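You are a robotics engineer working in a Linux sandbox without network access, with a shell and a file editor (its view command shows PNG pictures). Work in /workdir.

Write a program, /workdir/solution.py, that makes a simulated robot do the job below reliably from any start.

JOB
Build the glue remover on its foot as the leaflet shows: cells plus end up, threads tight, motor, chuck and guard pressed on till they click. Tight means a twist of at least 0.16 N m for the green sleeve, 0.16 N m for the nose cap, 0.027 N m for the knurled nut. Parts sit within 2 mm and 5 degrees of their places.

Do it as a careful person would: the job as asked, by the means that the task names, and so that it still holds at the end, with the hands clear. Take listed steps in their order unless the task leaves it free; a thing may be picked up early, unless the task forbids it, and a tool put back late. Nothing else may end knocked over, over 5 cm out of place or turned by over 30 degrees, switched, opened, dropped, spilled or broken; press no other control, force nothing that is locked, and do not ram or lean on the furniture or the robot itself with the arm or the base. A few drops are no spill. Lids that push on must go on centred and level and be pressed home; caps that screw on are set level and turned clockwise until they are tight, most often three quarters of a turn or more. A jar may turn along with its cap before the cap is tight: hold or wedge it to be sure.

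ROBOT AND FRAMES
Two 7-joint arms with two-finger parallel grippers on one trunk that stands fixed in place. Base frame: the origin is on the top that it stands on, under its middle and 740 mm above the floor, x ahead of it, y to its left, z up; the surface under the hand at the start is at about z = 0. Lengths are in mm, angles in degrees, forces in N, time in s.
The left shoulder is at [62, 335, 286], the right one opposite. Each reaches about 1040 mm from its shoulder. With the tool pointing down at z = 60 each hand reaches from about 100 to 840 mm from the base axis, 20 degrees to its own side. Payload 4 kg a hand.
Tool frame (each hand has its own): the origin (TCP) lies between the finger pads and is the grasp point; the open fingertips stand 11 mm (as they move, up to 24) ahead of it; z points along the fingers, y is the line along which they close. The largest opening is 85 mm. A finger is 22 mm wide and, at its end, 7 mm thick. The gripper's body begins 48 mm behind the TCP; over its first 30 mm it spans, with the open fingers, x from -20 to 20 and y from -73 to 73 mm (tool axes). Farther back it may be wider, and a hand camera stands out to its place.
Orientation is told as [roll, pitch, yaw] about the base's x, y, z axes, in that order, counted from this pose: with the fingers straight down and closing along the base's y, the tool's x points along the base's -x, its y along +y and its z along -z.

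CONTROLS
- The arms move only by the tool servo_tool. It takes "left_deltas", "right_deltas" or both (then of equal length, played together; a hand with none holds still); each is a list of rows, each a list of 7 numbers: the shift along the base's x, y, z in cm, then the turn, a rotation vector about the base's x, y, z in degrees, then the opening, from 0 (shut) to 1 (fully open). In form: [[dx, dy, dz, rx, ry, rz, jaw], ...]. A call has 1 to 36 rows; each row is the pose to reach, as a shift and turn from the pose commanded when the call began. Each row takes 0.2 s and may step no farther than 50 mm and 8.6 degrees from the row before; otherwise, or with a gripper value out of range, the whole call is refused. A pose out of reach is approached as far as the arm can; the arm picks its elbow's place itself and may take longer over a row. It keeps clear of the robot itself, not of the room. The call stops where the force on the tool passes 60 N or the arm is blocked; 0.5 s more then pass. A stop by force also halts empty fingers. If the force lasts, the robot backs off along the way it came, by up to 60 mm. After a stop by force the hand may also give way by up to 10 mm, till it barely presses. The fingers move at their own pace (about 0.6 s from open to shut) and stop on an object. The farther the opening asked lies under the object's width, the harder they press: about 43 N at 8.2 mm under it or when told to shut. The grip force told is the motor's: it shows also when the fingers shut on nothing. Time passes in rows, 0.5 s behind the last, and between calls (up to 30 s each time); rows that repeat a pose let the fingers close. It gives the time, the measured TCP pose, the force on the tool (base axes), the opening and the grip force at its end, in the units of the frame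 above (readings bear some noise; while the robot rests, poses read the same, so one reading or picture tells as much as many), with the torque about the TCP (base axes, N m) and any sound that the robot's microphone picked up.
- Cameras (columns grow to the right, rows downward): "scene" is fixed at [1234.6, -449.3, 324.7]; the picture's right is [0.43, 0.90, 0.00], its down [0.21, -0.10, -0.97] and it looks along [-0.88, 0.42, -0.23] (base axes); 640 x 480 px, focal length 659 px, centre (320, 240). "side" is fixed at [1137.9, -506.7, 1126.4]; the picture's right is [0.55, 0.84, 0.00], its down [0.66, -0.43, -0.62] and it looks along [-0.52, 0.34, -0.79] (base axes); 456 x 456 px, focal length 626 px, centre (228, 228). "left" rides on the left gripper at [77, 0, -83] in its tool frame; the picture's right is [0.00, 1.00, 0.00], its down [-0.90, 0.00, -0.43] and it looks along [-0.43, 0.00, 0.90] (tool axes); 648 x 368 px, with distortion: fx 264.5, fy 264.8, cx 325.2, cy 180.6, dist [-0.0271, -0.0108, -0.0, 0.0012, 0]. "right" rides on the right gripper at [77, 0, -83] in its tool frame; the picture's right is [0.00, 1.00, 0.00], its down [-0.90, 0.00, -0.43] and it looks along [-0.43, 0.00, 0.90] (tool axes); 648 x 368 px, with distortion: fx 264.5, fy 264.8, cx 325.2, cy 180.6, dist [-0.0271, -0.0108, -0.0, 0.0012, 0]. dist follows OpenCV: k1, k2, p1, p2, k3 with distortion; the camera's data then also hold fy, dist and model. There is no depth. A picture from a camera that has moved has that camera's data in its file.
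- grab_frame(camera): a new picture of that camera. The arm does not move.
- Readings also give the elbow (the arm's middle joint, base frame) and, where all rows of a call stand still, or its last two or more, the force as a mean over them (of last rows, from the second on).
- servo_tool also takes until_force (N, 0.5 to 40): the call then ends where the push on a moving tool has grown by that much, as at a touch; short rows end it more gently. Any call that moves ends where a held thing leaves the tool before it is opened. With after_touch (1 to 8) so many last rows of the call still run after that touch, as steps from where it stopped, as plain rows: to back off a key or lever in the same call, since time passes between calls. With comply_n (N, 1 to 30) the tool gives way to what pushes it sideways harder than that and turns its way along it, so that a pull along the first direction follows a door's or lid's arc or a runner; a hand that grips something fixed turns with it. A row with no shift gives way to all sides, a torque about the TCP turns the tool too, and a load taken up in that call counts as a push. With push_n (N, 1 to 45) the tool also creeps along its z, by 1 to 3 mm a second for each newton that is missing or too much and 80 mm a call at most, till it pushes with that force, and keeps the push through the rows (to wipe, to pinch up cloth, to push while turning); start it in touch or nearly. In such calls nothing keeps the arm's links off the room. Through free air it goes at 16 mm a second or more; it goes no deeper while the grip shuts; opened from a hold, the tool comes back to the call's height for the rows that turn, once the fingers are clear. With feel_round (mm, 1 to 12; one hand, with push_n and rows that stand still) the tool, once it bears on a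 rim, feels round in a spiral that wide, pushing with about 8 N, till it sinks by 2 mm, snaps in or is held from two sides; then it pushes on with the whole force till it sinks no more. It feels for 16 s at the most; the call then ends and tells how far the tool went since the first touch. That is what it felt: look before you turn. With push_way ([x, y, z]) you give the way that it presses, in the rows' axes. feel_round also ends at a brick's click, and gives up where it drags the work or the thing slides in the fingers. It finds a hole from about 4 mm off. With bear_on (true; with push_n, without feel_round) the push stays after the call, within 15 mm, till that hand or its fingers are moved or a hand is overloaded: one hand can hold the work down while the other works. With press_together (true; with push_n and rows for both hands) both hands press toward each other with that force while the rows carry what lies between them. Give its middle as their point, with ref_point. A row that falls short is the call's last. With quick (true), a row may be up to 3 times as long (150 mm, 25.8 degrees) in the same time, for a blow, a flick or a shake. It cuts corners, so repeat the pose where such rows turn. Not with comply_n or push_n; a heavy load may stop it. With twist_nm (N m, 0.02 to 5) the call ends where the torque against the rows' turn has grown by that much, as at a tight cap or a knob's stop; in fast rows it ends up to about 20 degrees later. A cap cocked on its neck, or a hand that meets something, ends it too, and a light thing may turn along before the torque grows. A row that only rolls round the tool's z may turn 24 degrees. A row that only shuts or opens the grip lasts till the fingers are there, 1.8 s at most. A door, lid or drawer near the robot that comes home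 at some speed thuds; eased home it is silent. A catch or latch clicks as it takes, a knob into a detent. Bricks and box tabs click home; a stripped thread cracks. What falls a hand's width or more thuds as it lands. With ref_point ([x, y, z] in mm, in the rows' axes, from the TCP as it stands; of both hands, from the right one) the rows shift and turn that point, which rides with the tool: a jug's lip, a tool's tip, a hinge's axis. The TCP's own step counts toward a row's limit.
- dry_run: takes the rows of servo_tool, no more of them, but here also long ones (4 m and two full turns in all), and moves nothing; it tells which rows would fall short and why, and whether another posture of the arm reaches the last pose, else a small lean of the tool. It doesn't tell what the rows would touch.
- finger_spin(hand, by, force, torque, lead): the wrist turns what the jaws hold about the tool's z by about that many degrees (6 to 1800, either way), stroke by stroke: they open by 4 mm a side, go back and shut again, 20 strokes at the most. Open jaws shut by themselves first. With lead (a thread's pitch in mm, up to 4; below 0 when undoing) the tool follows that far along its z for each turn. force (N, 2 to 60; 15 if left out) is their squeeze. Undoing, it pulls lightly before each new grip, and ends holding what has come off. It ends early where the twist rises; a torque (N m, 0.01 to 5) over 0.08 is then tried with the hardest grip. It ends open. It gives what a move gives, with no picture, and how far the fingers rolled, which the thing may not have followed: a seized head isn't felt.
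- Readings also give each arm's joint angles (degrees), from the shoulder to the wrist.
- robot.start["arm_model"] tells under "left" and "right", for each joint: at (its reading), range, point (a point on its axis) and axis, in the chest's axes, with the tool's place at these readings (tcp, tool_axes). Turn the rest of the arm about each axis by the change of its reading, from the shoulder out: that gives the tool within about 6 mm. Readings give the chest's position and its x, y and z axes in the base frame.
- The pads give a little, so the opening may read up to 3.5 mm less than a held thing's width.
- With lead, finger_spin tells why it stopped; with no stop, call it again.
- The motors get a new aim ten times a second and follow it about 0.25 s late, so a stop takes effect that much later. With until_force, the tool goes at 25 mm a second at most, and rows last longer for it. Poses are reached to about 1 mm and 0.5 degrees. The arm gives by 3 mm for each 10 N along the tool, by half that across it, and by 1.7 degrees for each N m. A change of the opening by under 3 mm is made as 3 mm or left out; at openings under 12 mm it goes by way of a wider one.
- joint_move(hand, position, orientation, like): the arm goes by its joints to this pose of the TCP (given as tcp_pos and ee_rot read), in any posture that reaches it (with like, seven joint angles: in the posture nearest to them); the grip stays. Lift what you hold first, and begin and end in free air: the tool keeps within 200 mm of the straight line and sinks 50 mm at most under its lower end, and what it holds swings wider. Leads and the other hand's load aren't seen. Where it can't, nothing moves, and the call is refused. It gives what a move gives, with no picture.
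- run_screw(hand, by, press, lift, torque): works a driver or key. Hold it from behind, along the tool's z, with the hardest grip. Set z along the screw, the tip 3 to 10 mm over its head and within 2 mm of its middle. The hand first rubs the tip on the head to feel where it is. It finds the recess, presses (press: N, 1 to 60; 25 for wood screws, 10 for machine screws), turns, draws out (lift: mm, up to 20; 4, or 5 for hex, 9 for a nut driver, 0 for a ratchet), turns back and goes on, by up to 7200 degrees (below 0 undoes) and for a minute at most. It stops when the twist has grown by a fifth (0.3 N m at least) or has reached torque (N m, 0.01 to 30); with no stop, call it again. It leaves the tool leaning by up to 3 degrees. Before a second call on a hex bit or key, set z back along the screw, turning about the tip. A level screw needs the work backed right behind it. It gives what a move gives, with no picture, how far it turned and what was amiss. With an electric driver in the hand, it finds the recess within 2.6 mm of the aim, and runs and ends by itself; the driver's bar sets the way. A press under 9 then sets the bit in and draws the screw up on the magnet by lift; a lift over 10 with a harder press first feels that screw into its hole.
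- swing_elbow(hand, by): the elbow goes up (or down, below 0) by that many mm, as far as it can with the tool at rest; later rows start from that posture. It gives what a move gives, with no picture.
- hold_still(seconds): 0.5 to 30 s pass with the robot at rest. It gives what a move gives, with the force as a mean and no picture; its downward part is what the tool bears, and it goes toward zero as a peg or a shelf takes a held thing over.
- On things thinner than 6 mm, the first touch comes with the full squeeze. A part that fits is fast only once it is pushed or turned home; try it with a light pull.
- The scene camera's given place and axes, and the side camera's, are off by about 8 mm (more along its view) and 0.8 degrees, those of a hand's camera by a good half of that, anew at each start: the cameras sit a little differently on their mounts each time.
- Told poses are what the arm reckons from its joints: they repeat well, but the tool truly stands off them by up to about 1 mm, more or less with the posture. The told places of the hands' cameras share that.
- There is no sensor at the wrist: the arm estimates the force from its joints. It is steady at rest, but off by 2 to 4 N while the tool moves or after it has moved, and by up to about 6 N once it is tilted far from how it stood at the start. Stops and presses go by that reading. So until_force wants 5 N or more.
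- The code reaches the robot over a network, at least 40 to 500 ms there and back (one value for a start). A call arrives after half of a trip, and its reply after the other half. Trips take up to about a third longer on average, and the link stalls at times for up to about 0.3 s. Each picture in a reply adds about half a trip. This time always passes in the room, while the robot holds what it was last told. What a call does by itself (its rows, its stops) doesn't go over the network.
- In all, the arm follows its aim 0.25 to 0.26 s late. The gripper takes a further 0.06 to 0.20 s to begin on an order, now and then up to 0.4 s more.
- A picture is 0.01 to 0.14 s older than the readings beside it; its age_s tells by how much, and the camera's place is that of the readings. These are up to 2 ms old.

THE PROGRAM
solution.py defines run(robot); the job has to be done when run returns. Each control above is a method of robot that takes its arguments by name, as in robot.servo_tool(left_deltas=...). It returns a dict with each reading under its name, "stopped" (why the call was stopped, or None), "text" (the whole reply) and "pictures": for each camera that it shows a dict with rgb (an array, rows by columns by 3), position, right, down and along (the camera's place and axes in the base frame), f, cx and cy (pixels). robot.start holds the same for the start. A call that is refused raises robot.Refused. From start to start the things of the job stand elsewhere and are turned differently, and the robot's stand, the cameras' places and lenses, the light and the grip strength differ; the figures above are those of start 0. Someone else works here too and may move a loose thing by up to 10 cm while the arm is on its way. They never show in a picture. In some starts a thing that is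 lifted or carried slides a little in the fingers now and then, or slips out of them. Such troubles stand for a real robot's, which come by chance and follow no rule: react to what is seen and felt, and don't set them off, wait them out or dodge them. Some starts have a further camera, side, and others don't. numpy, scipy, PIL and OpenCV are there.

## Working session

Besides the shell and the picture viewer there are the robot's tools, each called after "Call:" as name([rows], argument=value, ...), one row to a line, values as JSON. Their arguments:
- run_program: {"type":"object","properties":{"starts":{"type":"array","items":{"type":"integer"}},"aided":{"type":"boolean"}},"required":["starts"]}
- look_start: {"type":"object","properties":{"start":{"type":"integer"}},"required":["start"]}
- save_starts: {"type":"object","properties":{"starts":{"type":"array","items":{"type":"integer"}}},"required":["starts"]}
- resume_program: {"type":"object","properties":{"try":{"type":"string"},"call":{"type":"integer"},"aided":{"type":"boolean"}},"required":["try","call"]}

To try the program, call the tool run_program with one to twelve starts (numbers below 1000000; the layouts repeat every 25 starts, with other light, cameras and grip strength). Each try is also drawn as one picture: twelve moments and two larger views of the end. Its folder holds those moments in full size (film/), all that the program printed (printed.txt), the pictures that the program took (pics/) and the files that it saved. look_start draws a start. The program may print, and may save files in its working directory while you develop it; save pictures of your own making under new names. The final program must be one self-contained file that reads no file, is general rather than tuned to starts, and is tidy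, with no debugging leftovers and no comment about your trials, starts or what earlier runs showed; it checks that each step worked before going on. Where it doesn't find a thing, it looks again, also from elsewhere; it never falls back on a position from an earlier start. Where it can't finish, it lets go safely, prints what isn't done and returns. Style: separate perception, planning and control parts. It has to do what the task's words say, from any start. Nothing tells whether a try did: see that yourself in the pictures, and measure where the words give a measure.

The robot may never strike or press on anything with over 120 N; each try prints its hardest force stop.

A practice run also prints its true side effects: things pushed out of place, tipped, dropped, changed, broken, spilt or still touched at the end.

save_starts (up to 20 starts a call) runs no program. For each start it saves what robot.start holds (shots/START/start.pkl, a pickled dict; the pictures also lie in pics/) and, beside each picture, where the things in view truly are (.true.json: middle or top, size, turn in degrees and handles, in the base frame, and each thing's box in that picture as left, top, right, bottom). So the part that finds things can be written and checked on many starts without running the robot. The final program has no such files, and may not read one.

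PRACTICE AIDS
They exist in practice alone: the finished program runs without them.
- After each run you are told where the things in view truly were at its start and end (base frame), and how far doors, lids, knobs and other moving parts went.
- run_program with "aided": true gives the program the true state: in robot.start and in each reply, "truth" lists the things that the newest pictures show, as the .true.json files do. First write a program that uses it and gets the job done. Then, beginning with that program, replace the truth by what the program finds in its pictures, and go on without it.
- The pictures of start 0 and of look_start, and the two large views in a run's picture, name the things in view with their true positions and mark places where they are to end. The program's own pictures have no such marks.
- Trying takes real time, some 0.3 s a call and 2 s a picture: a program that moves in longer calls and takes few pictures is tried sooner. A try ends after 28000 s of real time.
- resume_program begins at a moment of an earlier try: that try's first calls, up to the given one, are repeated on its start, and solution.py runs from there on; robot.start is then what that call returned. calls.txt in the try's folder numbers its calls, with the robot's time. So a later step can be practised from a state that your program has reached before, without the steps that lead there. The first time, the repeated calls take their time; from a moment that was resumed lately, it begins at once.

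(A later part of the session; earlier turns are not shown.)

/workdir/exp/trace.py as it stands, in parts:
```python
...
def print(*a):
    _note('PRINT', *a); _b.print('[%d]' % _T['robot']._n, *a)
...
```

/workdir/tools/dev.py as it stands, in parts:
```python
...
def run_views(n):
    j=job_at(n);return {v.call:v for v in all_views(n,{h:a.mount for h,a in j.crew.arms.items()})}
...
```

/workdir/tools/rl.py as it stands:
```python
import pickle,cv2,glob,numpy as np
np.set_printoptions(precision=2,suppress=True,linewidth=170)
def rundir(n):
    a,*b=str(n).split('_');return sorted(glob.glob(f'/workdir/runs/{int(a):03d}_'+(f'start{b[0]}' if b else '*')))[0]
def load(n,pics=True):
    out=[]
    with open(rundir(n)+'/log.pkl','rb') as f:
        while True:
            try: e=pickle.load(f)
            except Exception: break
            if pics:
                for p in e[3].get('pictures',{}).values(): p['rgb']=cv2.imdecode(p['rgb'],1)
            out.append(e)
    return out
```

```bash
cd /workdir; cat src/90_job.py; cat tools/dev.py; cat exp/trace.py exp/log.py; cat tools/b.sh tools/t.sh tools/build.py tools/ed.py tools/drops.py
```

```text
# ======================================================================================
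# The job
# ======================================================================================

class Job:
    """Builds the parts in their order, and checks each before going on."""

    SETBACKS_A_PART = 3
    TOWER_ROOM = 92.0

    def __init__(self, robot):
        self.robot, self.done = robot, []
        self.crew = Crew(robot)
        self.scene, self.fitter = self.crew.scene, Fitter(self.crew)

    def attempt(self, step, *arguments, tries):
        """Repeat a step until it passes without a setback."""
        for _ in range(tries):
            try:
                return step(*arguments)
            except (Setback, self.robot.Refused) as setback:
                print("Setback:", setback)
                self.fitter.recover()
        raise Setback("too many setbacks")

    def work(self):
        self.attempt(self.crew.use, self.crew.main.side, tries=3)
        self.attempt(self.crew.survey, tries=2)
        self.attempt(self.clear_round_foot, tries=4)
        while len(self.done) < len(PARTS):
            self.attempt(self.build_next, tries=self.SETBACKS_A_PART)

    def clear_round_foot(self):
        """Move late parts away from the foot, where the growing tower would keep the hand from them."""
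        def crowds(part):
            return part in self.scene.loose and not part.stand \
                and norm((self.scene.loose[part](part.shape.middle) - self.scene.foot.p)[:2]) < self.TOWER_ROOM

        for part in PARTS[PARTS.index(NAMED["motor"]):]:
            if crowds(part) and self.crew.examine(part) and crowds(part):
                self.move_aside(part)

    def move_aside(self, part):
        carry = plan_set_down(self.scene, part, self.crew.workers(part))
        if carry is not None:
            self.fitter.take(part, carry)
            self.fitter.set_down(carry.goal, carry.over, carry.opening[1])
        return carry is not None

    def place(self, part):
        """Bring a part to its seat, by way of a handier spot if need be."""
        for detours in range(4):
            if part not in self.scene.built:
                self.crew.find(part)
            patient = detours == 0 and part not in self.scene.built and not part.stand
            carry, to_seat = plan_toward_seat(self.scene, part, self.crew.workers(part), patient)
            if carry is None:
                self.make_room(part)
                continue
            self.fitter.take(part, carry)
            if to_seat:
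                return self.fitter.insert()
            self.fitter.set_down(carry.goal, carry.over, carry.opening[1])
        raise Setback("the %s can't be brought to its seat" % part.name)

    def make_room(self, part):
        """Move the nearest loose neighbour of a part away."""
        centre = self.scene.pose_of(part)(part.shape.middle)
        gaps = {other: norm(pose(other.shape.points) - centre).min() - part.shape.reach
                for other, pose in self.scene.loose.items() if other is not part and not other.stand}
        for other in sorted(gaps, key=gaps.get):
            if gaps[other] < 40 and self.crew.examine(other) and self.move_aside(other):
                return
        raise Setback("there is no way to take hold of the %s" % part.name)

    def sits(self, part, highest):
        """Whether a built part was seen level and centred, and no higher than this."""
        if part not in self.scene.built:
            return False
        pose, seat = self.scene.built[part], self.scene.foot @ Pose([part.offset, 0, highest])
        return pose.p[2] < seat.p[2] and norm((pose.p - seat.p)[:2]) < 2.0 and angle_between(pose.axis, Z) < 3.5

    def lodged(self, part):
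        return self.sits(part, part.heights.caught + 0.7 if part.fastening else part.heights.seat + 1.2)

    def build_next(self):
        part, crew, fitter = PARTS[len(self.done)], self.crew, self.fitter
        if not (part in self.scene.built and crew.inspect(part) and self.lodged(part)):
            self.place(part)
            if not (crew.inspect(part) and self.lodged(part)):
                raise Setback("the %s doesn't sit right" % part.name)
        if isinstance(part.fastening, Click):
            fitter.click(part)
            snapped = crew.arm.snapped
            if not (crew.inspect(part) and self.sits(part, part.heights.seat + (1.5 if snapped else 0.4))):
                raise Setback("the %s hasn't clicked home" % part.name)
        elif isinstance(part.fastening, Thread):
            tight = fitter.screw(part)
            if not (crew.inspect(part) and tight and self.sits(part, part.heights.seat + 1.9)):
                raise Setback("the %s isn't screwed down tight" % part.name)
        self.done.append(part)

    def stand_clear(self):
        self.fitter.recover()
        self.crew.arm.grip(Arm.OPEN)
        self.crew.park(self.crew.arm)


def run(robot):
    job = None
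    try:
        job = Job(robot)
        job.work()
    except (Setback, robot.Refused) as setback:
        print("Giving up:", setback)
    if job is not None:
        try:
            job.stand_clear()
        except (Setback, robot.Refused) as setback:
            print("The arm could not be parked:", setback)
    left = PARTS[len(job.done) if job else 0:]
    print("Not built: " + ", ".join(part.name for part in left) if left else "The glue remover is built.")
import sys,time;sys.path.insert(0,'/workdir/tools')
from rl import *
import build
open('/tmp/devsrc.py','w').write(build.source())
exec(compile(build.source(),'/tmp/devsrc.py','exec'))
M0=Pose([0.52,5.79,4.9],turn([-0.21,0.13,-0.13]))
def tool_of(o,h): return Pose(o[h+'_tcp_pos'],Rotation.from_euler('xyz',o[h+'_ee_rot'],degrees=True).as_matrix()@TOOL_DOWN)
def views_of(n,h='right',mount=M0):
    V=[];last=None
    for k,name,kw,o,dt in load(n):
        if h+'_tcp_pos' in o: last=o
        if k and h in o['pictures']:
            v=View(o['pictures'][h],mount,tool_of(last,h),last[h+'_grip_width']);v.call=k;v.truth=o.get('truth');V.append(v)
    return V
def draw(v,items,centre=None,half=None,px=380,gam=.75,label='',others=()):
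    if centre is None: centre=items[0][1](items[0][0].middle)
    half=half or items[0][0].reach*1.25
    c=v.project(np.array(centre,float));s=px/2/(half*v.scale(centre))
    A=np.array([[s,0,px/2-s*c[0]],[0,s,px/2-s*c[1]]])
    im=cv2.warpAffine(v.rgb,A,(px,px),flags=cv2.INTER_CUBIC);im=(255*(im.clip(0,255)/255)**gam).astype(np.uint8)[...,::-1].copy()
    for sh,po in items:
        _,u,n,w=outline_in(v,sh,po,others)
        for a in u@A[:,:2].T+A[:,2]: cv2.circle(im,(int(a[0]*16),int(a[1]*16)),14,(0,0,255),-1,cv2.LINE_AA,4)
    cv2.putText(im,label,(3,14),0,.45,(0,255,255),1);return im
def save(ims,cols,f='/workdir/v/a.png'):
    ims=list(ims)
    while len(ims)%cols: ims.append(ims[0]*0)
    cv2.imwrite(f,np.vstack([np.hstack(ims[i:i+cols]) for i in range(0,len(ims),cols)]))
def lie(shape,c,yaw):
    R=turn(Z*yaw)@turn(Y*90);return Pose(np.array(c,float)-R@shape.middle,R)
SH={'purple cell':'CELL','contact bridge':'BRIDGE','round board':'BOARD','motor cup':'CUP','steel rod':'ROD','silver motor':'MOTOR','green sleeve':'SLEEVE','nose cap':'CAP','brass chuck':'CHUCK','knurled nut':'NUT','rod guard':'GUARD','parts block':'BLOCK'}
def true_pose(t):
    s=globals()[SH[t['name']]]
    if t['tilt']>45: return s,lie(s,t['centre'],t['yaw']-(90 if t['name']=='rod guard' else 0))
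    return s,upright([*t['centre'][:2],t['foot_top_z'][0]],t['yaw'])
def start_of(i):
    import pickle;return pickle.load(open(f'/workdir/shots/{i}/start.pkl','rb'))
def start_views(s):
    return {c:View(p,None,*((tool_of(s,c),85.) if c in('left','right') else ())) for c,p in s['pictures'].items()}
def all_views(n,mounts={}):
    """hand views of a run, with .call .truth .side"""
    L=load(n);s=L[0][3];V=[];last={h:s for h in('left','right')}
    mat={h:mat_tint(s['pictures'][h]['rgb']) for h in last};cam={h:tool_of(s,h).inv()@View(s['pictures'][h]).told for h in last}
    for k,name,kw,o,dt in L[1:]:
        for h in last:
            if h+'_tcp_pos' in o: last[h]=o
            if h in o['pictures']:
                v=View(o['pictures'][h],mounts.get(h),None,last[h][h+'_grip_width'],mat[h]);v.tool=v.told@cam[h].inv();v.call=k;v.truth=o.get('truth');v.side=h;V.append(v)
    return V
def data(n):
    import pickle
    tags,m,leaf=pickle.load(open(rundir(n)+'/meta.pkl','rb'));tags=dict(tags);V=all_views(n,{h:Pose(*m[h][:2]) for h in m})
    for v in V: v.tag=tags.get(v.call,'cal')
    return V,Pose(*next(m[h][2] for h in m if m[h][2])),Pose(*leaf)
DATA=['29_3','29_17']+['30_%d'%i for i in(0,2,5,6,7,9,12,13,15,18,20)]
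NM=dict(zip(['purple cell','purple cell','contact bridge','round board','motor cup','silver motor','green sleeve','nose cap','brass chuck','steel rod','knurled nut','rod guard'],PARTS))
def tpose(t):
    if t['name']=='parts block': return BLOCK,upright([*t['centre'][:2],0],t['yaw'])
    p=NM[t['name']];side=45<t['tilt']<135;z=t['centre'][2]-p.radius if side else t['foot_top_z'][0]
    z=0 if z<2 else PLATE_TOP if 12<z<15 else z
    return p.shape,p.resting('side' if side else 'up' if t['tilt']<90 else 'down',[*t['centre'][:2],z],t['yaw']-90*(t['name']=='rod guard' and side))
def remount(n):
    import pickle,json,os
    f=rundir(n)+'/meta.pkl';tags,m,leaf=pickle.load(open(f,'rb'));V=[v for v in all_views(n) if v.call not in dict(tags)]
    for h in m:
        if not m[h][2]: continue
        F=Pose(*m[h][2]);S=[]
        for v in V:
            if v.side==h: v.camera=v.told@Pose(*m[h][:2]);r,q=settle([v],FOOT,F,[4,4,4,1,1,1]);S+=[(v,*e) for e in screw_pixels(v,q)]
        a,b,e=solve_mount(S,F);print(n,h,len(S),a,rotvec(a.R),b,round(e,2));m[h]=(a.p,a.R,(b.p,b.R))
    pickle.dump((tags,m,leaf),open(f,'wb'))
def scene_of(F,Lf):
    S=Scene.__new__(Scene);S.foot,S.leaflet,S.block,S.loose,S.built,S.ruled_out,S.last_seen=F,Lf,None,{},{},[],{};S.posts=[(POST,Pose(p)) for p in([0,0,0],[60,330,0],[60,-330,0])];return S
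exec(open('/workdir/exp/trace.py').read().split('def _pack')[1].join(['def _pack','']).split('_build_next =')[0])
def states(n):
    import pickle
    f=open(rundir(n)+'/states.pkl','rb');S=[]
    while True:
        try:S.append(pickle.load(f))
        except EOFError:return S
def job_at(n,call=1e9):
    """the saved job state at the last part start before this call"""
    return _restore(None,[s for s in states(n) if s[0]<=call][-1][2])
def run_views(n):
    j=job_at(n);return {v.call:v for v in all_views(n,{h:a.mount for h,a in j.crew.arms.items()})}
def truth(v,name): return [t for t in v.truth or [] if name in t['name']]
import time as _time, pickle as _pickle, traceback as _tb, builtins as _b, base64 as _b64
RESUME = globals().get('RESUME')
_T = {'f': None, 'depth': 0, 'robot': None}
def _fmt(a):
    if isinstance(a, Part): return a.name
    if isinstance(a, Pose): return '%r/ax%s/y%.1f' % (a, np.round(a.axis, 3).tolist(), a.yaw)
    if isinstance(a, Carry): return 'Carry(%.2f %s w%.1f open%s grasp%s goal%s above%s over%s)' % (a.cost, a.side, a.width, np.round(a.opening,1).tolist(), _fmt(a.grasp), _fmt(a.goal), np.round(a.above).astype(int).tolist(), np.round(a.over).astype(int).tolist())
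    if isinstance(a, (float, np.floating)): return '%.2f' % a
    if isinstance(a, np.ndarray): return str(np.round(a, 2).tolist()) if a.size < 9 else 'arr%s' % (a.shape,)
    if isinstance(a, tuple) and len(a) < 5 and not isinstance(a, Worker): return '(' + ', '.join(map(_fmt, a)) + ')'
    if isinstance(a, (list, tuple)): return '[%d]' % len(a)
    if isinstance(a, (str, int, bool, np.bool_, np.integer)) or a is None: return str(a)
    if isinstance(a, Arm): return a.side
    return ''
def _note(*a):
    r = _T['robot']
    _T['f'].write('%4d %6.0f %s%s\n' % (r._n, r._clock, '  ' * _T['depth'], ' '.join(map(str, a)))); _T['f'].flush()
def print(*a):
    _note('PRINT', *a); _b.print('[%d]' % _T['robot']._n, *a)
def _trace(owner, name, enter=True, after=None):
    fn = owner[name] if isinstance(owner, dict) else getattr(owner, name)
    def w(*a, **k):
        head = '%s(%s)' % (name, ', '.join(filter(None, [_fmt(x) for x in a] + ['%s=%s' % (n, _fmt(x)) for n, x in k.items()])))
        if enter: _note('>', head)
        _T['depth'] += 1; t = _time.process_time()
        try: o = fn(*a, **k)
        finally: _T['depth'] -= 1
        t = _time.process_time() - t
        extra = after(a, o) if after else ''
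        if not enter or o is not None or extra: _note('<' if enter else '=', name if enter else head, '->', _fmt(o), extra, '[%.1fs]' % t if t > 1.5 else '')
        return o
    if isinstance(owner, dict): owner[name] = w
    else: setattr(owner, name, w)
def _arm(a, o):
    m = a[0]; return 'tcp%r F%s w%.1f %s' % (m.pose, np.round(m.force, 1).tolist(), m.width, m.reply.get('heard') or '')
def _loose(a, o):
    s = a[0].scene; return '\n' + '\n'.join('              %s %s' % (p.name, _fmt(q)) for p, q in s.loose.items()) + '\n              block %s leaflet %s' % (_fmt(s.block), _fmt(s.leaflet))
for n in ('build_next', 'clear_round_foot', 'move_aside', 'place', 'make_room', 'stand_clear'): _trace(Job, n)
for n in ('set_down', 'insert', '_feel_in', 'recover', '_stand_over', 'click', 'screw'): _trace(Fitter, n)
_trace(Fitter, 'take', after=lambda a, o: 'held ' + _fmt(a[0].held) + ' planned ' + _fmt(a[2].grasp.inv()))
_trace(Crew, 'calibrate', after=lambda a, o: 'mount %s %s foot %s' % (a[1].mount, _fmt(rotvec(a[1].mount.R)), _fmt(a[1].foot)))
_trace(Crew, 'survey', after=_loose)
_trace(Crew, 'examine', after=lambda a, o: _fmt(a[0].scene.loose.get(a[1])))
_trace(Crew, 'inspect', after=lambda a, o: _fmt(a[0].scene.foot.inv() @ a[0].scene.built[a[1]]) if o else '')
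_trace(Crew, 'find')
for n in ('tell_ends', 'misplacement', 'measure', 'rule_out'): _trace(Scene, n, False)
_trace(Scene, 'search', False, lambda a, o: _fmt(a[0].loose.get(a[1])))
for n in ('play', 'spin', 'joint_move'): _trace(Arm, n, False, _arm)
_trace(Arm, 'look', False)
for n in ('plan_toward_seat', 'plan_stand', 'fit_gripped', 'fit_held', 'fit_foot_freely'): _trace(globals(), n, False)
def _pack(x):
    if isinstance(x, Pose): return ('#pose', x.p.tolist(), x.R.tolist())
    if isinstance(x, Part): return ('#part', x.name)
    if isinstance(x, Shape): return ('#shape', next(k for k, v in globals().items() if v is x))
    if isinstance(x, np.ndarray): return ('#arr', x.tolist(), str(x.dtype))
    if isinstance(x, dict): return ('#dict', [(_pack(k), _pack(v)) for k, v in x.items()])
    if isinstance(x, (list, tuple, set)): return ('#' + type(x).__name__, [_pack(v) for v in x])
    return x.item() if isinstance(x, np.generic) else x
def _unpack(x):
    if not isinstance(x, tuple): return x
    k = x[0]
    if k == '#pose': return Pose(x[1], x[2])
    if k == '#part': return NAMED[x[1]]
    if k == '#shape': return globals()[x[1]]
    if k == '#arr': return np.array(x[1], x[2])
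    if k == '#dict': return {_unpack(a): _unpack(b) for a, b in x[1]}
    return {'#list': list, '#tuple': tuple, '#set': set}[k](_unpack(v) for v in x[1])
def _state(job):
    c = job.crew
    return _pack({'scene': vars(job.scene), 'done': job.done, 'main': c.main.side, 'arm': c.arm.side,
                  'arms': {s: {k: v for k, v in vars(a).items() if k not in ('robot', 'chain', 'reply')} for s, a in c.arms.items()},
                  'parking': {a.side: q for a, q in c.parking.items()},
                  'start': {k: _T['robot'].start[k] for k in ('arm_model', 'chest position', 'chest axes')}})
def _restore(robot, state):
    s = _unpack(state); job = Job.__new__(Job); c = Crew.__new__(Crew); c.scene = Scene.__new__(Scene); vars(c.scene).update(s['scene'])
    if robot is not None and hasattr(robot, '_r'): robot.start = {**robot.start, **s['start']}
    c.arms = {}
    for side, v in s['arms'].items():
        a = c.arms[side] = Arm.__new__(Arm); vars(a).update(v); a.robot = robot; a.chain = Chain(s['start'], side)
    c.parking = {c.arms[k]: q for k, q in s['parking'].items()}; c.main, c.arm = c.arms[s['main']], c.arms[s['arm']]
    job.robot, job.done, job.crew, job.scene, job.fitter = robot, s['done'], c, c.scene, Fitter(c)
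    return job
_build_next = Job.build_next
def _saving(job):
    with open('states.pkl', 'ab') as f: _pickle.dump((_T['robot']._n, len(job.done), _state(job)), f)
    _note('=====', PARTS[len(job.done)].name)
    return _build_next(job)
Job.build_next = _saving
_run = run
def run(robot):
    global Job
    robot = _T['robot'] = Logged(robot); _T['f'] = open('trace.txt', 'w')
    if RESUME:
        robot._n = RESUME[0]; job = _restore(robot, RESUME[1]); cls = Job
        def work():
            while len(job.done) < RESUME[2]: job.attempt(job.build_next, tries=cls.SETBACKS_A_PART)
        job.work = work; Job = lambda robot: job
    try: _run(robot)
    except Exception:
        _note(_tb.format_exc()); _b.print(_tb.format_exc()[-900:])
    _b.print('clock %.0f calls %d cpu %.0f' % (robot._clock, robot._n, _time.process_time()))
class Logged:
    def __init__(s,robot):
        s._r=robot;s.start=robot.start;s.Refused=robot.Refused;s._n=0;s._clock=0.
        s._f=open('log.pkl','wb');s._dump('start',{},robot.start,0)
    def _dump(s,name,kw,o,dt):
        import pickle
        o=dict(o);o['pictures']={c:{**p,'rgb':cv2.imencode('.png',p['rgb'])[1]} for c,p in o.get('pictures',{}).items()}
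        pickle.dump((s._n,name,kw,o,dt),s._f);s._f.flush()
    def __getattr__(s,name):
        fn=getattr(s._r,name)
        def call(**kw):
            import time
            t=time.time();s._n+=1;o=s.last=fn(**kw);s._clock=o.get('clock',s._clock);s._dump(name,kw,o,time.time()-t);return o
        return call
#!/bin/sh
# dev build; with args RUN PARTINDEX [UNTIL] [NTH]: embeds the state saved there and prints the call to resume from
cd /workdir
if [ -n "$1" ]; then python3 - "$@" <<'PY'
import sys,pickle;sys.path.insert(0,'tools')
from rl import rundir
d=rundir(sys.argv[1]);f=open(d+'/states.pkl','rb');S=[]
while True:
    try:S.append(pickle.load(f))
    except EOFError:break
n,k,s=[e for e in S if e[1]==int(sys.argv[2])][int(sys.argv[4]) if len(sys.argv)>4 else 0]
open('/tmp/resume.py','w').write('RESUME=%r\n'%((n,s,int(sys.argv[3]) if len(sys.argv)>3 else 12),));print(d,'call',n)
PY
python3 tools/build.py /tmp/resume.py exp/log.py exp/trace.py
else python3 tools/build.py exp/log.py exp/trace.py; fi
#!/bin/sh
# t.sh RUN_START FROM TO [all]: compact trace
f=$(ls -d /workdir/runs/$(printf %03d ${1%_*})_start${1#*_})/trace.txt
awk -v a=${2:-0} -v b=${3:-99999} '$1+0>=a && $1+0<=b' $f | { if [ -z "$4" ]; then grep -v -e '= joint_move.*None tcp' -e '= look' -e '> find' -e '> examine' -e '> inspect' -e '> place' -e '> build_next' -e '= misplacement'; else cat; fi; } | sed -E 's/stopped in row ([0-9]+) \([a-z]+ hand\): the force on the tool changed.*tool got/TOUCH\1/; s/ -> None//; s/, None//; s/ +/ /g; s/ax\[-?0.0, -?0.0, 1.0\]/up/g; s/, /,/g; s/(right|left),//; s/until_force/uf/; s/,push_way=\[3\]//; s/,arr\([0-9,]*\)//; s/(plan_toward_seat\([^)]*\)) -> .*, ?(True|False)\)/\1 \2/' | cut -c1-${W:-210}
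import sys,glob
# build.py [extra files...]: src + extras -> solution.py
def source(extra=()): return '\n\n\n'.join(open(f).read().strip('\n') for f in sorted(glob.glob('/workdir/src/*.py'))+list(extra))+'\n'
if __name__=='__main__':
    s=source(sys.argv[1:]);compile(s,'solution.py','exec');open('/workdir/solution.py','w').write(s);print(len(s.split('\n')),'lines')
def sub(f,*pairs):
    f='/workdir/'+f;s=open(f).read()
    for a,b in zip(pairs[::2],pairs[1::2]):
        assert a in s,(f,a);s=s.replace(a,b)
    open(f,'w').write(s)
# drops.py RUN...: slips out of the fingers, and slides (truth of the held part in the tool frame between pictures)
import sys;sys.path.insert(0,'/workdir/tools')
from rl import *
from scipy.spatial.transform import Rotation
import os
runs=[f'{a}_{d.split("start")[1]}' for a in sys.argv[1:] if '_' not in a for d in sorted(glob.glob(f'/workdir/runs/{int(a):03d}_*'))]+[a for a in sys.argv[1:] if '_' in a]
def tool(o,h): return np.array(o[h+'_tcp_pos']),Rotation.from_euler('xyz',o[h+'_ee_rot'],degrees=True).as_matrix()@np.diag([-1.,1,-1])
for n in runs:
    L=load(n,False);t0=None;prev=None;ref=None;N=0;F=[];h='right'
    for i,(k,name,kw,o,dt) in enumerate(L):
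        if name=='grab_frame' and t0 and o.get('truth'):
            p,R=tool(prev,h);t=min(o['truth'],key=lambda t:np.linalg.norm((t['centre']-p)@R-[0,0,15]));c=(t['centre']-p)@R
            if ref is not None and ref[0]==t['name'] and np.linalg.norm(c-ref[1])>2.0: print('  ',n,k,'SLIDE',t['name'],ref[1].round(1),'->',c.round(1),'tilt',ref[2],t['tilt'],'down in tool',ref[3].round(1),(-R[2]).round(1))
            ref=t['name'],c,t['tilt'],-R[2]
        if k==0 or 'left_tcp_pos' not in o: continue
        h=kw.get('hand') or ('left' if 'left_deltas' in kw else 'right')
        held=o[h+'_gripper_force']>8 and o[h+'_grip_width']>1
        if held and t0 is None: t0=o['clock'];N+=1;ref=None
        if held: F.append(o[h+'_gripper_force'])
        if t0 and ('left the tool' in str(o['stopped']) or o[h+'_grip_width']<1):
            nxt=next((t for e in L[i:] if e[1]=='grab_frame' for t in e[3].get('truth') or [] if ref and t['name']==ref[0]),None)
            print('  ',n,k,'DROP',ref and ref[0],'carry',N,name,'%.1f s'%(o['clock']-t0),'at',o[h+'_tcp_pos'],o.get('heard'),'->',nxt and (nxt['centre'],nxt['tilt']))
        if not held: t0=None
        prev=o
    print(n,'carries',N,'grip',np.median(F) if F else None)
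```

```bash
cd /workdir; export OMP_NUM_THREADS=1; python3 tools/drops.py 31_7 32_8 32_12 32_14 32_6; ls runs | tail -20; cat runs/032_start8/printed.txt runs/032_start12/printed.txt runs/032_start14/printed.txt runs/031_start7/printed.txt
```

```text
   31_7 218 DROP silver motor carry 7 joint_move 8.8 s at [309.2, 97.4, 156.8] thud -> ([275.0, 140.0, 14.0], 90)
31_7 carries 9 grip 38.7
   32_8 207 DROP motor cup carry 7 servo_tool 4.6 s at [158.6, 170.1, 84.9] None -> ([155.0, 166.0, 8.0], 0)
32_8 carries 12 grip 32.7
   32_12 41 DROP silver motor carry 1 joint_move 4.8 s at [369.4, 17.2, 91.9] None -> ([362.0, 4.0, 14.0], 90)
   32_12 221 DROP silver motor carry 8 servo_tool 3.2 s at [362.3, -7.1, 89.2] None -> ([397.0, -9.0, 14.0], 90)
32_12 carries 10 grip 58.7
   32_14 67 DROP purple cell carry 2 joint_move 7.0 s at [437.7, -10.5, 101.4] None -> ([410.0, -31.0, 18.0], 0)
   32_14 86 DROP purple cell carry 3 servo_tool 3.1 s at [399.8, 22.5, 88.1] None -> ([410.0, -31.0, 18.0], 0)
32_14 carries 4 grip 43.8
   32_6 302 SLIDE green sleeve [22.6 -0.4 20. ] -> [20.8 -0.  23.4] tilt 90 96 down in tool [-0.3  0.   1. ] [-0.3  0.   1. ]
   32_6 329 SLIDE green sleeve [-0.9  0.6 14.7] -> [-0.9 -0.  10.3] tilt 90 3 down in tool [ 0.6 -0.   0.8] [-0.8  0.   0.6]
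32_6 carries 18 grip 60.5
030_start24
030_start5
030_start6
030_start7
030_start9
031_start0
031_start2
031_start7
032_start1
032_start10
032_start11
032_start12
032_start13
032_start14
032_start3
032_start4
032_start5
032_start6
032_start8
032_start9
[207] Setback: the motor cup slipped out of the fingers
[448] Setback: the brass chuck hasn't clicked home
[458] Setback: the brass chuck hasn't clicked home
[468] Setback: the brass chuck hasn't clicked home
[468] Giving up: too many setbacks
[470] Not built: brass chuck, steel rod, knurled nut, rod guard
clock 1341 calls 470 cpu 110
[41] Setback: the right arm was stopped on its way: stopped (right hand): the held thing left the tool; the commanded pose is now the measured one
[41] While putting a part back: the motor slipped out of the fingers
[172] Setback: the motor cup slipped out of the fingers
[221] Setback: the motor slipped out of the fingers
[260] Setback: the motor doesn't sit right
[294] Setback: the motor doesn't sit right
[294] Giving up: too many setbacks
[296] Not built: motor, green sleeve, nose cap, brass chuck, steel rod, knurled nut, rod guard
clock 602 calls 296 cpu 86
[67] Setback: the right arm was stopped on its way: stopped (right hand): the held thing left the tool; the commanded pose is now the measured one
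[67] While putting a part back: the first cell slipped out of the fingers
[86] Setback: the first cell slipped out of the fingers
[128] Setback: the first cell is no longer where it was
[129] Giving up: too many setbacks
[132] Not built: first cell, second cell, contact bridge, round board, motor cup, motor, green sleeve, nose cap, brass chuck, steel rod, knurled nut, rod guard
clock 328 calls 132 cpu 72
[218] Setback: the left arm was stopped on its way: stopped (left hand): the held thing left the tool; the commanded pose is now the measured one
[218] While putting a part back: the motor slipped out of the fingers
solution.py:1695: UserWarning: Gimbal lock detected. Setting third angle to zero since it is not possible to uniquely determine all angles.
  self.joint_move(route[0])
[273] Setback: the motor doesn't sit right
[343] No picture of one place: the left arm was stopped on its way: stopped (left hand): the force on the tool passed its limit at 60 N (the readings are from after the stop); the commanded pose is now the measured one
[352] No picture of one place: the left arm finds no way there
[358] No picture of one place: the left arm was stopped on its way: stopped (left hand): the force on the tool passed its limit at 71 N (the readings are from after the stop); the commanded pose is now the measured one
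[358] Setback: the motor is nowhere to be seen
[433] Setback: the motor doesn't sit right
[507] No picture of one place: the left arm finds no way there
[513] No picture of one place: the left arm was stopped on its way: stopped (left hand): the force on the tool passed its limit at 67 N (the readings are from after the stop); the commanded pose is now the measured one
[513] Setback: the motor is nowhere to be seen
[587] No picture of one place: the left arm was stopped on its way: stopped (left hand): the force on the tool passed its limit at 72 N (the readings are from after the stop); the commanded pose is now the measured one
[588] No picture of one place: the left arm was stopped on its way: stopped (left hand): the force on the tool passed its limit at 74 N (the readings are from after the stop); the commanded pose is now the measured one
[589] No picture of one place: the left arm was stopped on its way: stopped (left hand): the force on the tool passed its limit at 67 N (the readings are from after the stop); the commanded pose is now the measured one
[589] Setback: the motor is nowhere to be seen
[645] No picture of one place: the left arm was stopped on its way: stopped (left hand): the force on the tool passed its limit at 60 N (the readings are from after the stop); the commanded pose is now the measured one
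[649] No picture of one place: the left arm was stopped on its way: stopped (left hand): the force on the tool passed its limit at 71 N (the readings are from after the stop); the commanded pose is now the measured one
[655] No picture of one place: the left arm was stopped on its way: stopped (left hand): the force on the tool passed its limit at 69 N (the readings are from after the stop); the commanded pose is now the measured one
[663] No picture of one place: the left arm was stopped on its way: stopped (left hand): the force on the tool passed its limit at 73 N (the readings are from after the stop); the commanded pose is now the measured one
[665] Setback: the motor is nowhere to be seen
[665] Giving up: too many setbacks
[668] Not built: motor, green sleeve, nose cap, brass chuck, steel rod, knurled nut, rod guard
clock 1664 calls 668 cpu 205
```

```bash
cd /workdir; cat tools/rl.py; tools/t.sh 32_13 28 45; tools/t.sh 32_12 160 176; tools/t.sh 32_12 236 296 | grep -v -e 'search(' 
```

```text
import pickle,cv2,glob,numpy as np
np.set_printoptions(precision=2,suppress=True,linewidth=170)
def rundir(n):
    a,*b=str(n).split('_');return sorted(glob.glob(f'/workdir/runs/{int(a):03d}_'+(f'start{b[0]}' if b else '*')))[0]
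def load(n,pics=True):
    out=[]
    with open(rundir(n)+'/log.pkl','rb') as f:
        while True:
            try: e=pickle.load(f)
            except Exception: break
            if pics:
                for p in e[3].get('pictures',{}).values(): p['rgb']=cv2.imdecode(p['rgb'],1)
            out.append(e)
    return out
 30 124 = search(brass chuck,[2],(455.1,-126.5,6.1)/ax[0.553,0.833,0.0]/y54.3) -> 0.68 (455.6,-125.8,6.1)/ax[0.55,0.835,0.0]/y55.7 
 30 124 = tell_ends(brass chuck,[2]) -> 0.32 
 30 124 < examine -> True (455.6,-125.8,6.1)/ax[0.55,0.835,0.0]/y56.0 [2.3s]
 30 124 > move_aside(brass chuck)
 30 124 > take(brass chuck,Carry(0.48 right w11.5 open[25.5,25.5] grasp(-21.9,0.0,8.0)/ax[1.0,-0.0,-0.0]/y-0.0 goal(498.9,-211.5,6.0)/ax[0.866,0.5,0.0]/y30.0 above[28,35,0,103,0,42,29] over[15,36,0,101,0,43,15]
 32 134 = play([3],25.50) tcp(460.2,-119.5,88.1) F[0.4,1.3,0.8] w25.7 
 33 136 = play([8],uf=9) tcp(460.3,-119.3,50.0) F[-1.2,0.6,1.7] w25.7 
 35 140 = play([8],uf=7) tcp(459.5,-119.4,28.0) F[-0.9,0.3,2.9] w25.7 
 36 142 = play([3],0) -> stopped in row 3 (right hand): the held thing left the tool; the commanded pose is now the measured one tcp(460.3,-119.0,28.6) F[-1.8,0.6,0.5] w0.0 
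 37 144 = play([3],25.50) tcp(460.2,-118.8,29.0) F[-1.7,1.6,2.0] w26.0 
 37 144 PRINT Setback: the fingers shut to 26.0 mm on the brass chuck
 37 144 > recover()
 38 146 = play([3]) tcp(460.1,-119.8,64.0) F[-1.2,1.9,-0.5] w26.0 
 38 146 > clear_round_foot()
 39 148 = play([3],85.00) tcp(460.0,-119.6,63.5) F[-1.0,2.0,-0.2] w85.2 
 45 163 = search(brass chuck,[2],(455.6,-125.8,6.1)/ax[0.55,0.835,0.0]/y56.0) -> 0.62 (478.2,-138.3,6.0)/ax[0.559,0.829,0.0]/y51.6 
 45 163 = tell_ends(brass chuck,[2]) -> 0.30 
 45 163 < examine -> True (478.2,-138.3,6.0)/ax[0.56,0.829,0.0]/y53.8 [2.6s]
 163 350 = search(motor cup,[2],(374.4,-75.1,0.3)/up/y57.9) -> 0.74 (374.8,-74.8,0.3)/up/y40.3 
 163 350 = tell_ends(motor cup,[2]) -> 1.00 
 163 350 < examine -> True (374.8,-74.8,0.3)/up/y40.3 [1.9s]
 163 350 = plan_toward_seat(motor cup,[2],True) True 
 163 350 > take(motor cup,Carry(1.56 right w38.8 open[52.8,52.8] grasp(0.0,0.0,24.7)/ax[0.0,0.0,-1.0]/y75.0 goal(500.5,-35.1,58.9)/up/y-0.4 above[39,31,0,112,0,37,76] over[34,40,0,85,0,55,41]))
 165 354 = play([3],52.80) tcp(374.6,-74.6,84.6) F[1.4,-1.5,0.6] w53.2 
 166 356 = play([8],uf=9) tcp(374.9,-74.9,46.9) F[0.2,-1.6,1.9] w53.2 
 168 359 = play([8],uf=7) tcp(375.0,-75.0,24.9) F[-0.4,-1.4,2.0] w53.2 
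 169 360 = play([3],0) tcp(375.0,-75.0,25.1) F[-0.3,-1.5,2.2] w38.1 
 170 360 = fit_gripped(motor cup,(375.0,-75.0,0.3)/up/y40.3,[3]) -> (0.6,-0.4,24.6)/ax[-0.002,0.001,-1.0]/y75.4 
 171 362 = play([5]) tcp(374.3,-75.2,32.3) F[-0.1,-1.0,-1.4] w38.1 
 172 364 = play([5]) tcp(375.1,-74.9,85.6) F[0.0,-1.2,-0.8] w28.3 
 172 364 PRINT Setback: the motor cup slipped out of the fingers
 172 364 > recover()
 172 364 ===== motor cup
 173 366 = play([3],85.00) tcp(374.9,-75.3,85.3) F[-0.2,-1.1,-0.5] w85.0 
 175 368 = search(motor cup,[1]) -> 0.56 (369.6,-44.4,0.3)/up/y-15.9 
 236 484 = play([3],0) tcp(398.8,-21.1,28.9) F[-1.6,-1.7,2.6] w27.3 
 237 484 = fit_gripped(motor,(393.6,18.1,14.0)/ax[0.132,-0.991,-0.0]/y99.1,[1]) -> (-25.9,-0.6,35.9)/ax[0.827,0.004,-0.562]/y-0.2 
 238 485 = play([4]) tcp(398.6,-20.9,36.9) F[-1.4,-1.1,-0.2] w27.3 
 239 487 = play([5]) tcp(398.5,-21.0,89.3) F[-1.3,-1.7,0.1] w27.3 
 239 487 < take held (-25.9,-0.6,35.9)/ax[0.827,0.004,-0.562]/y-0.2 planned (-24.0,0.0,34.3)/ax[0.829,0.0,-0.559]/y-0.0 
 239 487 > insert()
 243 495 = play([2]) tcp(484.4,-34.3,139.3) F[2.3,-3.1,0.1] w27.3 
 244 495 = fit_held(motor,(-25.9,-0.6,35.9)/ax[0.827,0.004,-0.562]/y-0.2) -> (-25.9,-0.6,35.9)/ax[0.827,0.004,-0.562]/y-0.2 
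 245 497 = play([4],uf=9) tcp(484.7,-36.0,120.7) F[2.1,-3.7,0.9] w27.3 
 245 497 > _feel_in((499.4,-35.4,67.2)/up/y-0.1)
 246 498 = play([2]) tcp(483.9,-35.7,120.7) F[2.3,-3.6,0.8] w27.3 
 247 499 = play([2]) tcp(483.9,-35.8,120.4) F[2.3,-3.6,0.7] w27.3 
 248 500 = play([2]) tcp(484.7,-36.2,121.4) F[1.7,-3.5,0.0] w27.3 
 249 504 = play([17],uf=6) -> TOUCH15 tcp(484.9,-35.7,109.8) F[2.0,-2.8,3.0] w27.3 
 250 505 = play([6],push_n=8.00) tcp(485.0,-35.6,109.7) F[1.0,-3.5,6.6] w27.3 
 250 505 < _feel_in -> True 
 251 507 = play([3],41.70) tcp(484.8,-35.7,109.6) F[2.0,-3.1,2.4] w42.0 
 252 509 = play([5]) tcp(484.6,-35.8,137.4) F[1.6,-2.3,0.2] w42.0 
 253 510 = play([3]) tcp(484.8,-35.9,172.2) F[0.8,-3.4,0.2] w42.0 
 254 512 = play([3],85.00) tcp(484.7,-35.9,172.1) F[0.8,-3.3,0.2] w85.0 
 260 524 = measure(motor,[2],[66.0,68.5,71.0]) -> (0.45,(500.7,-35.7,71.1)/ax[0.007,-0.005,1.0]/y-0.1) 
 260 524 < inspect -> True (0.8,-0.5,70.8)/ax[0.007,-0.005,1.0]/y0.0 
 260 524 PRINT Setback: the motor doesn't sit right
 260 524 > recover()
 260 524 ===== motor
 264 531 = measure(motor,[2],[66.0,68.5,71.0]) -> (0.35,(496.9,-34.3,71.3)/ax[0.105,-0.04,0.994]/y0.0) 
 264 531 < inspect -> True (-3.0,0.9,71.0)/ax[0.105,-0.04,0.994]/y0.1 
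 264 531 = plan_toward_seat(motor,[2],False) True 
 264 531 > take(motor,Carry(0.26 right w27.7 open[41.7,41.7] grasp(0.0,0.0,45.0)/ax[0.0,0.0,-1.0]/y120.0 goal(499.6,-34.5,67.3)/up/y-0.1 above[31,39,0,75,-6,70,92] over[34,38,0,83,0,59,86]))
 267 536 = play([3],41.70) tcp(501.8,-36.1,175.5) F[-0.5,-0.3,0.6] w41.6 
 268 538 = play([8],uf=9) tcp(501.3,-35.9,137.6) F[-0.6,-0.1,1.9] w41.6 
 270 541 = play([8],uf=7) tcp(500.7,-35.5,115.3) F[0.3,0.2,0.8] w41.6 
 271 542 = play([3],0) tcp(501.3,-35.2,116.9) F[0.9,0.5,2.3] w28.0 
 272 542 = fit_gripped(motor,(496.0,-33.7,71.3)/ax[0.105,-0.04,0.994]/y0.0,[6]) -> (0.9,-1.5,45.8)/ax[-0.003,0.001,-1.0]/y120.2 
 273 544 = play([4]) tcp(500.8,-35.3,124.0) F[0.1,-0.1,-1.1] w27.6 
 274 546 = play([5]) tcp(500.7,-35.3,176.2) F[-0.1,-0.7,-1.5] w27.6 
 274 546 < take held (0.9,-1.5,45.8)/ax[-0.003,0.001,-1.0]/y120.2 planned (0.0,0.0,45.0)/ax[0.0,0.0,-1.0]/y120.0 
 274 546 > insert()
 276 548 = play([2]) tcp(501.4,-34.1,143.3) F[-0.9,-0.8,0.1] w27.6 
 277 548 = fit_held(motor,(0.9,-1.5,45.8)/ax[-0.003,0.001,-1.0]/y120.2) -> (0.9,-1.5,45.8)/ax[-0.003,0.001,-1.0]/y120.2 
 278 550 = play([4],uf=9) tcp(500.4,-34.1,124.6) F[0.2,-0.6,0.9] w27.6 
 278 550 > _feel_in((499.1,-34.3,66.8)/up/y-0.1)
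 279 552 = play([16],uf=6) -> TOUCH10 tcp(501.2,-33.7,120.4) F[-0.1,-0.3,1.4] w27.6 
 280 554 = play([6],push_n=8.90) tcp(501.7,-33.8,120.0) F[-0.9,-0.3,8.7] w27.6 
 281 571 = play([6],push_n=9.90,feel_round=2.50) tcp(504.4,-34.0,115.4) F[-3.8,1.2,6.3] w27.3 
 281 571 < _feel_in -> True 
 282 573 = play([3],41.70) tcp(504.2,-34.0,115.3) F[-1.2,-0.9,-0.1] w42.0 
 283 574 = play([5]) tcp(506.1,-36.1,142.3) F[-0.6,-1.4,-1.0] w42.0 
 284 576 = play([3]) tcp(505.7,-36.5,177.5) F[0.1,-2.0,-0.1] w42.0 
 285 577 = play([3],85.00) tcp(505.7,-36.4,177.4) F[0.2,-2.0,0.0] w84.7 
 290 585 = measure(motor,[2],[66.0,68.5,71.0]) -> (0.19,(499.8,-32.6,71.5)/ax[0.006,-0.061,0.998]/y-0.1) 
 292 590 = measure(motor,[3],[66.0,68.5,71.0]) -> (0.20,(502.5,-33.5,67.6)/ax[-0.057,-0.033,0.998]/y-0.1) 
 294 596 = measure(motor,[4],[66.0,68.5,71.0]) -> (0.19,(499.5,-32.6,71.3)/ax[0.018,-0.064,0.998]/y-0.1) 
 294 596 < inspect -> False [3.2s]
 294 596 PRINT Setback: the motor doesn't sit right
 294 596 > recover()
 294 596 PRINT Giving up: too many setbacks
 294 596 > stand_clear()
 294 596 > recover()
 295 598 = play([3],85.00) tcp(479.7,-55.8,187.7) F[0.3,-0.1,-0.3] w84.7 
 296 602 PRINT Not built: motor,green sleeve,nose cap,brass chuck,steel rod,knurled nut,rod guard
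```

```bash
cd /workdir; export OMP_NUM_THREADS=1; cat tools/pics.py; python3 - <<'E'
exec(open('tools/dev.py').read())
V=run_views('32_12')
for c in sorted(V):
    if 195<c<296:
        print(c,[(t['name'][:12],t['centre'],t['tilt'],t.get('foot_top_z')) for t in V[c].truth if any(k in t['name'] for k in('motor','bridge','board'))])
E
```

```text
# pics.py RUN cols scale calls...: montage of the pictures of these calls (nearest later picture)
import sys;sys.path.insert(0,'/workdir/tools')
from rl import *
L=[e for e in load(sys.argv[1]) if e[3]['pictures'] and e[0]];cols=int(sys.argv[2]);s=float(sys.argv[3]);ims=[]
for c in sys.argv[4:]:
    e=next(e for e in L if e[0]>=int(c));im=cv2.resize(next(iter(e[3]['pictures'].values()))['rgb'][...,::-1],(int(648*s),int(368*s)),interpolation=cv2.INTER_CUBIC)
    im=(255*(im/255)**.8).astype(np.uint8);cv2.putText(im,str(e[0]),(3,16),0,.55,(0,0,255),2);ims.append(im)
while len(ims)%cols: ims.append(ims[0]*0)
cv2.imwrite('/workdir/v/a.png',np.vstack([np.hstack(ims[i:i+cols]) for i in range(0,len(ims),cols)]))
203 [('contact brid', [500.0, -35.0, 57.0], 0, [49.0, 65.0]), ('round board', [500.0, -35.0, 59.0], 0, [57.0, 61.0]), ('motor cup', [499.0, -35.0, 66.0], 180, [59.0, 74.0]), ('silver motor', [362.0, 4.0, 14.0], 90, [-5.0, 33.0])]
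205 [('contact brid', [500.0, -35.0, 57.0], 0, [49.0, 65.0]), ('round board', [500.0, -35.0, 59.0], 0, [57.0, 61.0]), ('motor cup', [499.0, -35.0, 66.0], 180, [59.0, 74.0]), ('silver motor', [362.0, 4.0, 14.0], 90, [-5.0, 33.0])]
208 [('contact brid', [500.0, -35.0, 57.0], 0, [49.0, 65.0]), ('round board', [500.0, -35.0, 59.0], 0, [57.0, 61.0]), ('motor cup', [499.0, -35.0, 66.0], 180, [59.0, 74.0]), ('silver motor', [362.0, 4.0, 14.0], 90, [-5.0, 33.0])]
211 [('contact brid', [500.0, -35.0, 57.0], 0, [49.0, 65.0]), ('round board', [500.0, -35.0, 59.0], 0, [57.0, 61.0]), ('motor cup', [499.0, -35.0, 66.0], 180, [59.0, 74.0]), ('silver motor', [362.0, 4.0, 14.0], 90, [-5.0, 33.0])]
216 [('contact brid', [500.0, -35.0, 57.0], 0, [49.0, 65.0]), ('round board', [500.0, -35.0, 59.0], 0, [57.0, 61.0]), ('motor cup', [499.0, -35.0, 66.0], 180, [59.0, 74.0]), ('silver motor', [362.0, 4.0, 14.0], 90, [-5.0, 33.0])]
219 [('contact brid', [500.0, -35.0, 57.0], 0, [49.0, 65.0]), ('round board', [500.0, -35.0, 59.0], 0, [57.0, 61.0]), ('motor cup', [499.0, -35.0, 66.0], 180, [59.0, 74.0]), ('silver motor', [362.0, 4.0, 14.0], 90, [-5.0, 33.0])]
224 [('contact brid', [500.0, -35.0, 57.0], 0, [49.0, 65.0]), ('round board', [500.0, -35.0, 59.0], 0, [57.0, 61.0]), ('motor cup', [499.0, -35.0, 66.0], 180, [59.0, 74.0]), ('silver motor', [397.0, -9.0, 14.0], 90, [-2.0, 30.0])]
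226 [('contact brid', [500.0, -35.0, 57.0], 0, [49.0, 65.0]), ('round board', [500.0, -35.0, 59.0], 0, [57.0, 61.0]), ('motor cup', [499.0, -35.0, 66.0], 180, [59.0, 74.0]), ('silver motor', [397.0, -9.0, 14.0], 90, [-2.0, 30.0])]
229 [('contact brid', [500.0, -35.0, 57.0], 0, [49.0, 65.0]), ('round board', [500.0, -35.0, 59.0], 0, [57.0, 61.0]), ('motor cup', [499.0, -35.0, 66.0], 180, [59.0, 74.0]), ('silver motor', [397.0, -9.0, 14.0], 90, [-2.0, 30.0])]
234 [('contact brid', [500.0, -35.0, 57.0], 0, [49.0, 65.0]), ('round board', [500.0, -35.0, 59.0], 0, [57.0, 61.0]), ('motor cup', [499.0, -35.0, 66.0], 180, [59.0, 74.0]), ('silver motor', [397.0, -9.0, 14.0], 90, [-2.0, 30.0])]
237 [('contact brid', [500.0, -35.0, 57.0], 0, [49.0, 65.0]), ('round board', [500.0, -35.0, 59.0], 0, [57.0, 61.0]), ('motor cup', [499.0, -35.0, 66.0], 180, [59.0, 74.0]), ('silver motor', [398.0, -9.0, 14.0], 90, [-3.0, 30.0])]
244 [('contact brid', [500.0, -35.0, 57.0], 0, [49.0, 65.0]), ('round board', [500.0, -35.0, 59.0], 0, [57.0, 61.0]), ('motor cup', [499.0, -35.0, 66.0], 180, [59.0, 74.0]), ('silver motor', [500.0, -35.0, 127.0], 0, [98.0, 156.0])]
258 [('contact brid', [500.0, -35.0, 57.0], 0, [49.0, 65.0]), ('round board', [500.0, -35.0, 59.0], 0, [57.0, 61.0]), ('motor cup', [499.0, -35.0, 66.0], 180, [58.0, 74.0]), ('silver motor', [501.0, -36.0, 98.0], 0, [69.0, 126.0])]
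260 [('contact brid', [500.0, -35.0, 57.0], 0, [49.0, 65.0]), ('round board', [500.0, -35.0, 59.0], 0, [57.0, 61.0]), ('motor cup', [499.0, -35.0, 66.0], 180, [58.0, 74.0]), ('silver motor', [501.0, -36.0, 98.0], 0, [69.0, 126.0])]
262 [('contact brid', [500.0, -35.0, 57.0], 0, [49.0, 65.0]), ('round board', [500.0, -35.0, 59.0], 0, [57.0, 61.0]), ('motor cup', [499.0, -35.0, 66.0], 180, [58.0, 74.0]), ('silver motor', [501.0, -36.0, 98.0], 0, [69.0, 126.0])]
264 [('contact brid', [500.0, -35.0, 57.0], 0, [49.0, 65.0]), ('round board', [500.0, -35.0, 59.0], 0, [57.0, 61.0]), ('motor cup', [499.0, -35.0, 66.0], 180, [58.0, 74.0]), ('silver motor', [501.0, -36.0, 98.0], 0, [69.0, 126.0])]
269 [('contact brid', [500.0, -35.0, 57.0], 0, [49.0, 65.0]), ('round board', [500.0, -35.0, 59.0], 0, [57.0, 61.0]), ('motor cup', [499.0, -35.0, 66.0], 180, [58.0, 74.0]), ('silver motor', [501.0, -36.0, 98.0], 0, [69.0, 126.0])]
272 [('contact brid', [500.0, -35.0, 57.0], 0, [49.0, 65.0]), ('round board', [499.0, -35.0, 59.0], 0, [57.0, 61.0]), ('motor cup', [498.0, -35.0, 66.0], 180, [58.0, 74.0]), ('silver motor', [500.0, -36.0, 98.0], 1, [69.0, 127.0])]
277 [('contact brid', [500.0, -35.0, 57.0], 0, [49.0, 65.0]), ('round board', [500.0, -35.0, 59.0], 0, [57.0, 61.0]), ('motor cup', [499.0, -35.0, 66.0], 180, [58.0, 74.0]), ('silver motor', [503.0, -36.0, 124.0], 6, [94.0, 155.0])]
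288 [('contact brid', [500.0, -35.0, 57.0], 0, [49.0, 65.0]), ('round board', [501.0, -35.0, 59.0], 0, [57.0, 61.0]), ('motor cup', [502.0, -35.0, 66.0], 180, [58.0, 74.0]), ('silver motor', [505.0, -35.0, 98.0], 0, [69.0, 126.0])]
290 [('contact brid', [500.0, -35.0, 57.0], 0, [49.0, 65.0]), ('round board', [501.0, -35.0, 59.0], 0, [57.0, 61.0]), ('motor cup', [502.0, -35.0, 66.0], 180, [58.0, 74.0]), ('silver motor', [505.0, -35.0, 98.0], 0, [69.0, 126.0])]
292 [('contact brid', [500.0, -35.0, 57.0], 0, [49.0, 65.0]), ('round board', [501.0, -35.0, 59.0], 0, [57.0, 61.0]), ('motor cup', [502.0, -35.0, 66.0], 180, [58.0, 74.0]), ('silver motor', [505.0, -35.0, 98.0], 0, [69.0, 126.0])]
294 [('contact brid', [500.0, -35.0, 57.0], 0, [49.0, 65.0]), ('round board', [501.0, -35.0, 59.0], 0, [57.0, 61.0]), ('motor cup', [502.0, -35.0, 66.0], 180, [58.0, 74.0]), ('silver motor', [505.0, -35.0, 98.0], 0, [69.0, 126.0])]
```

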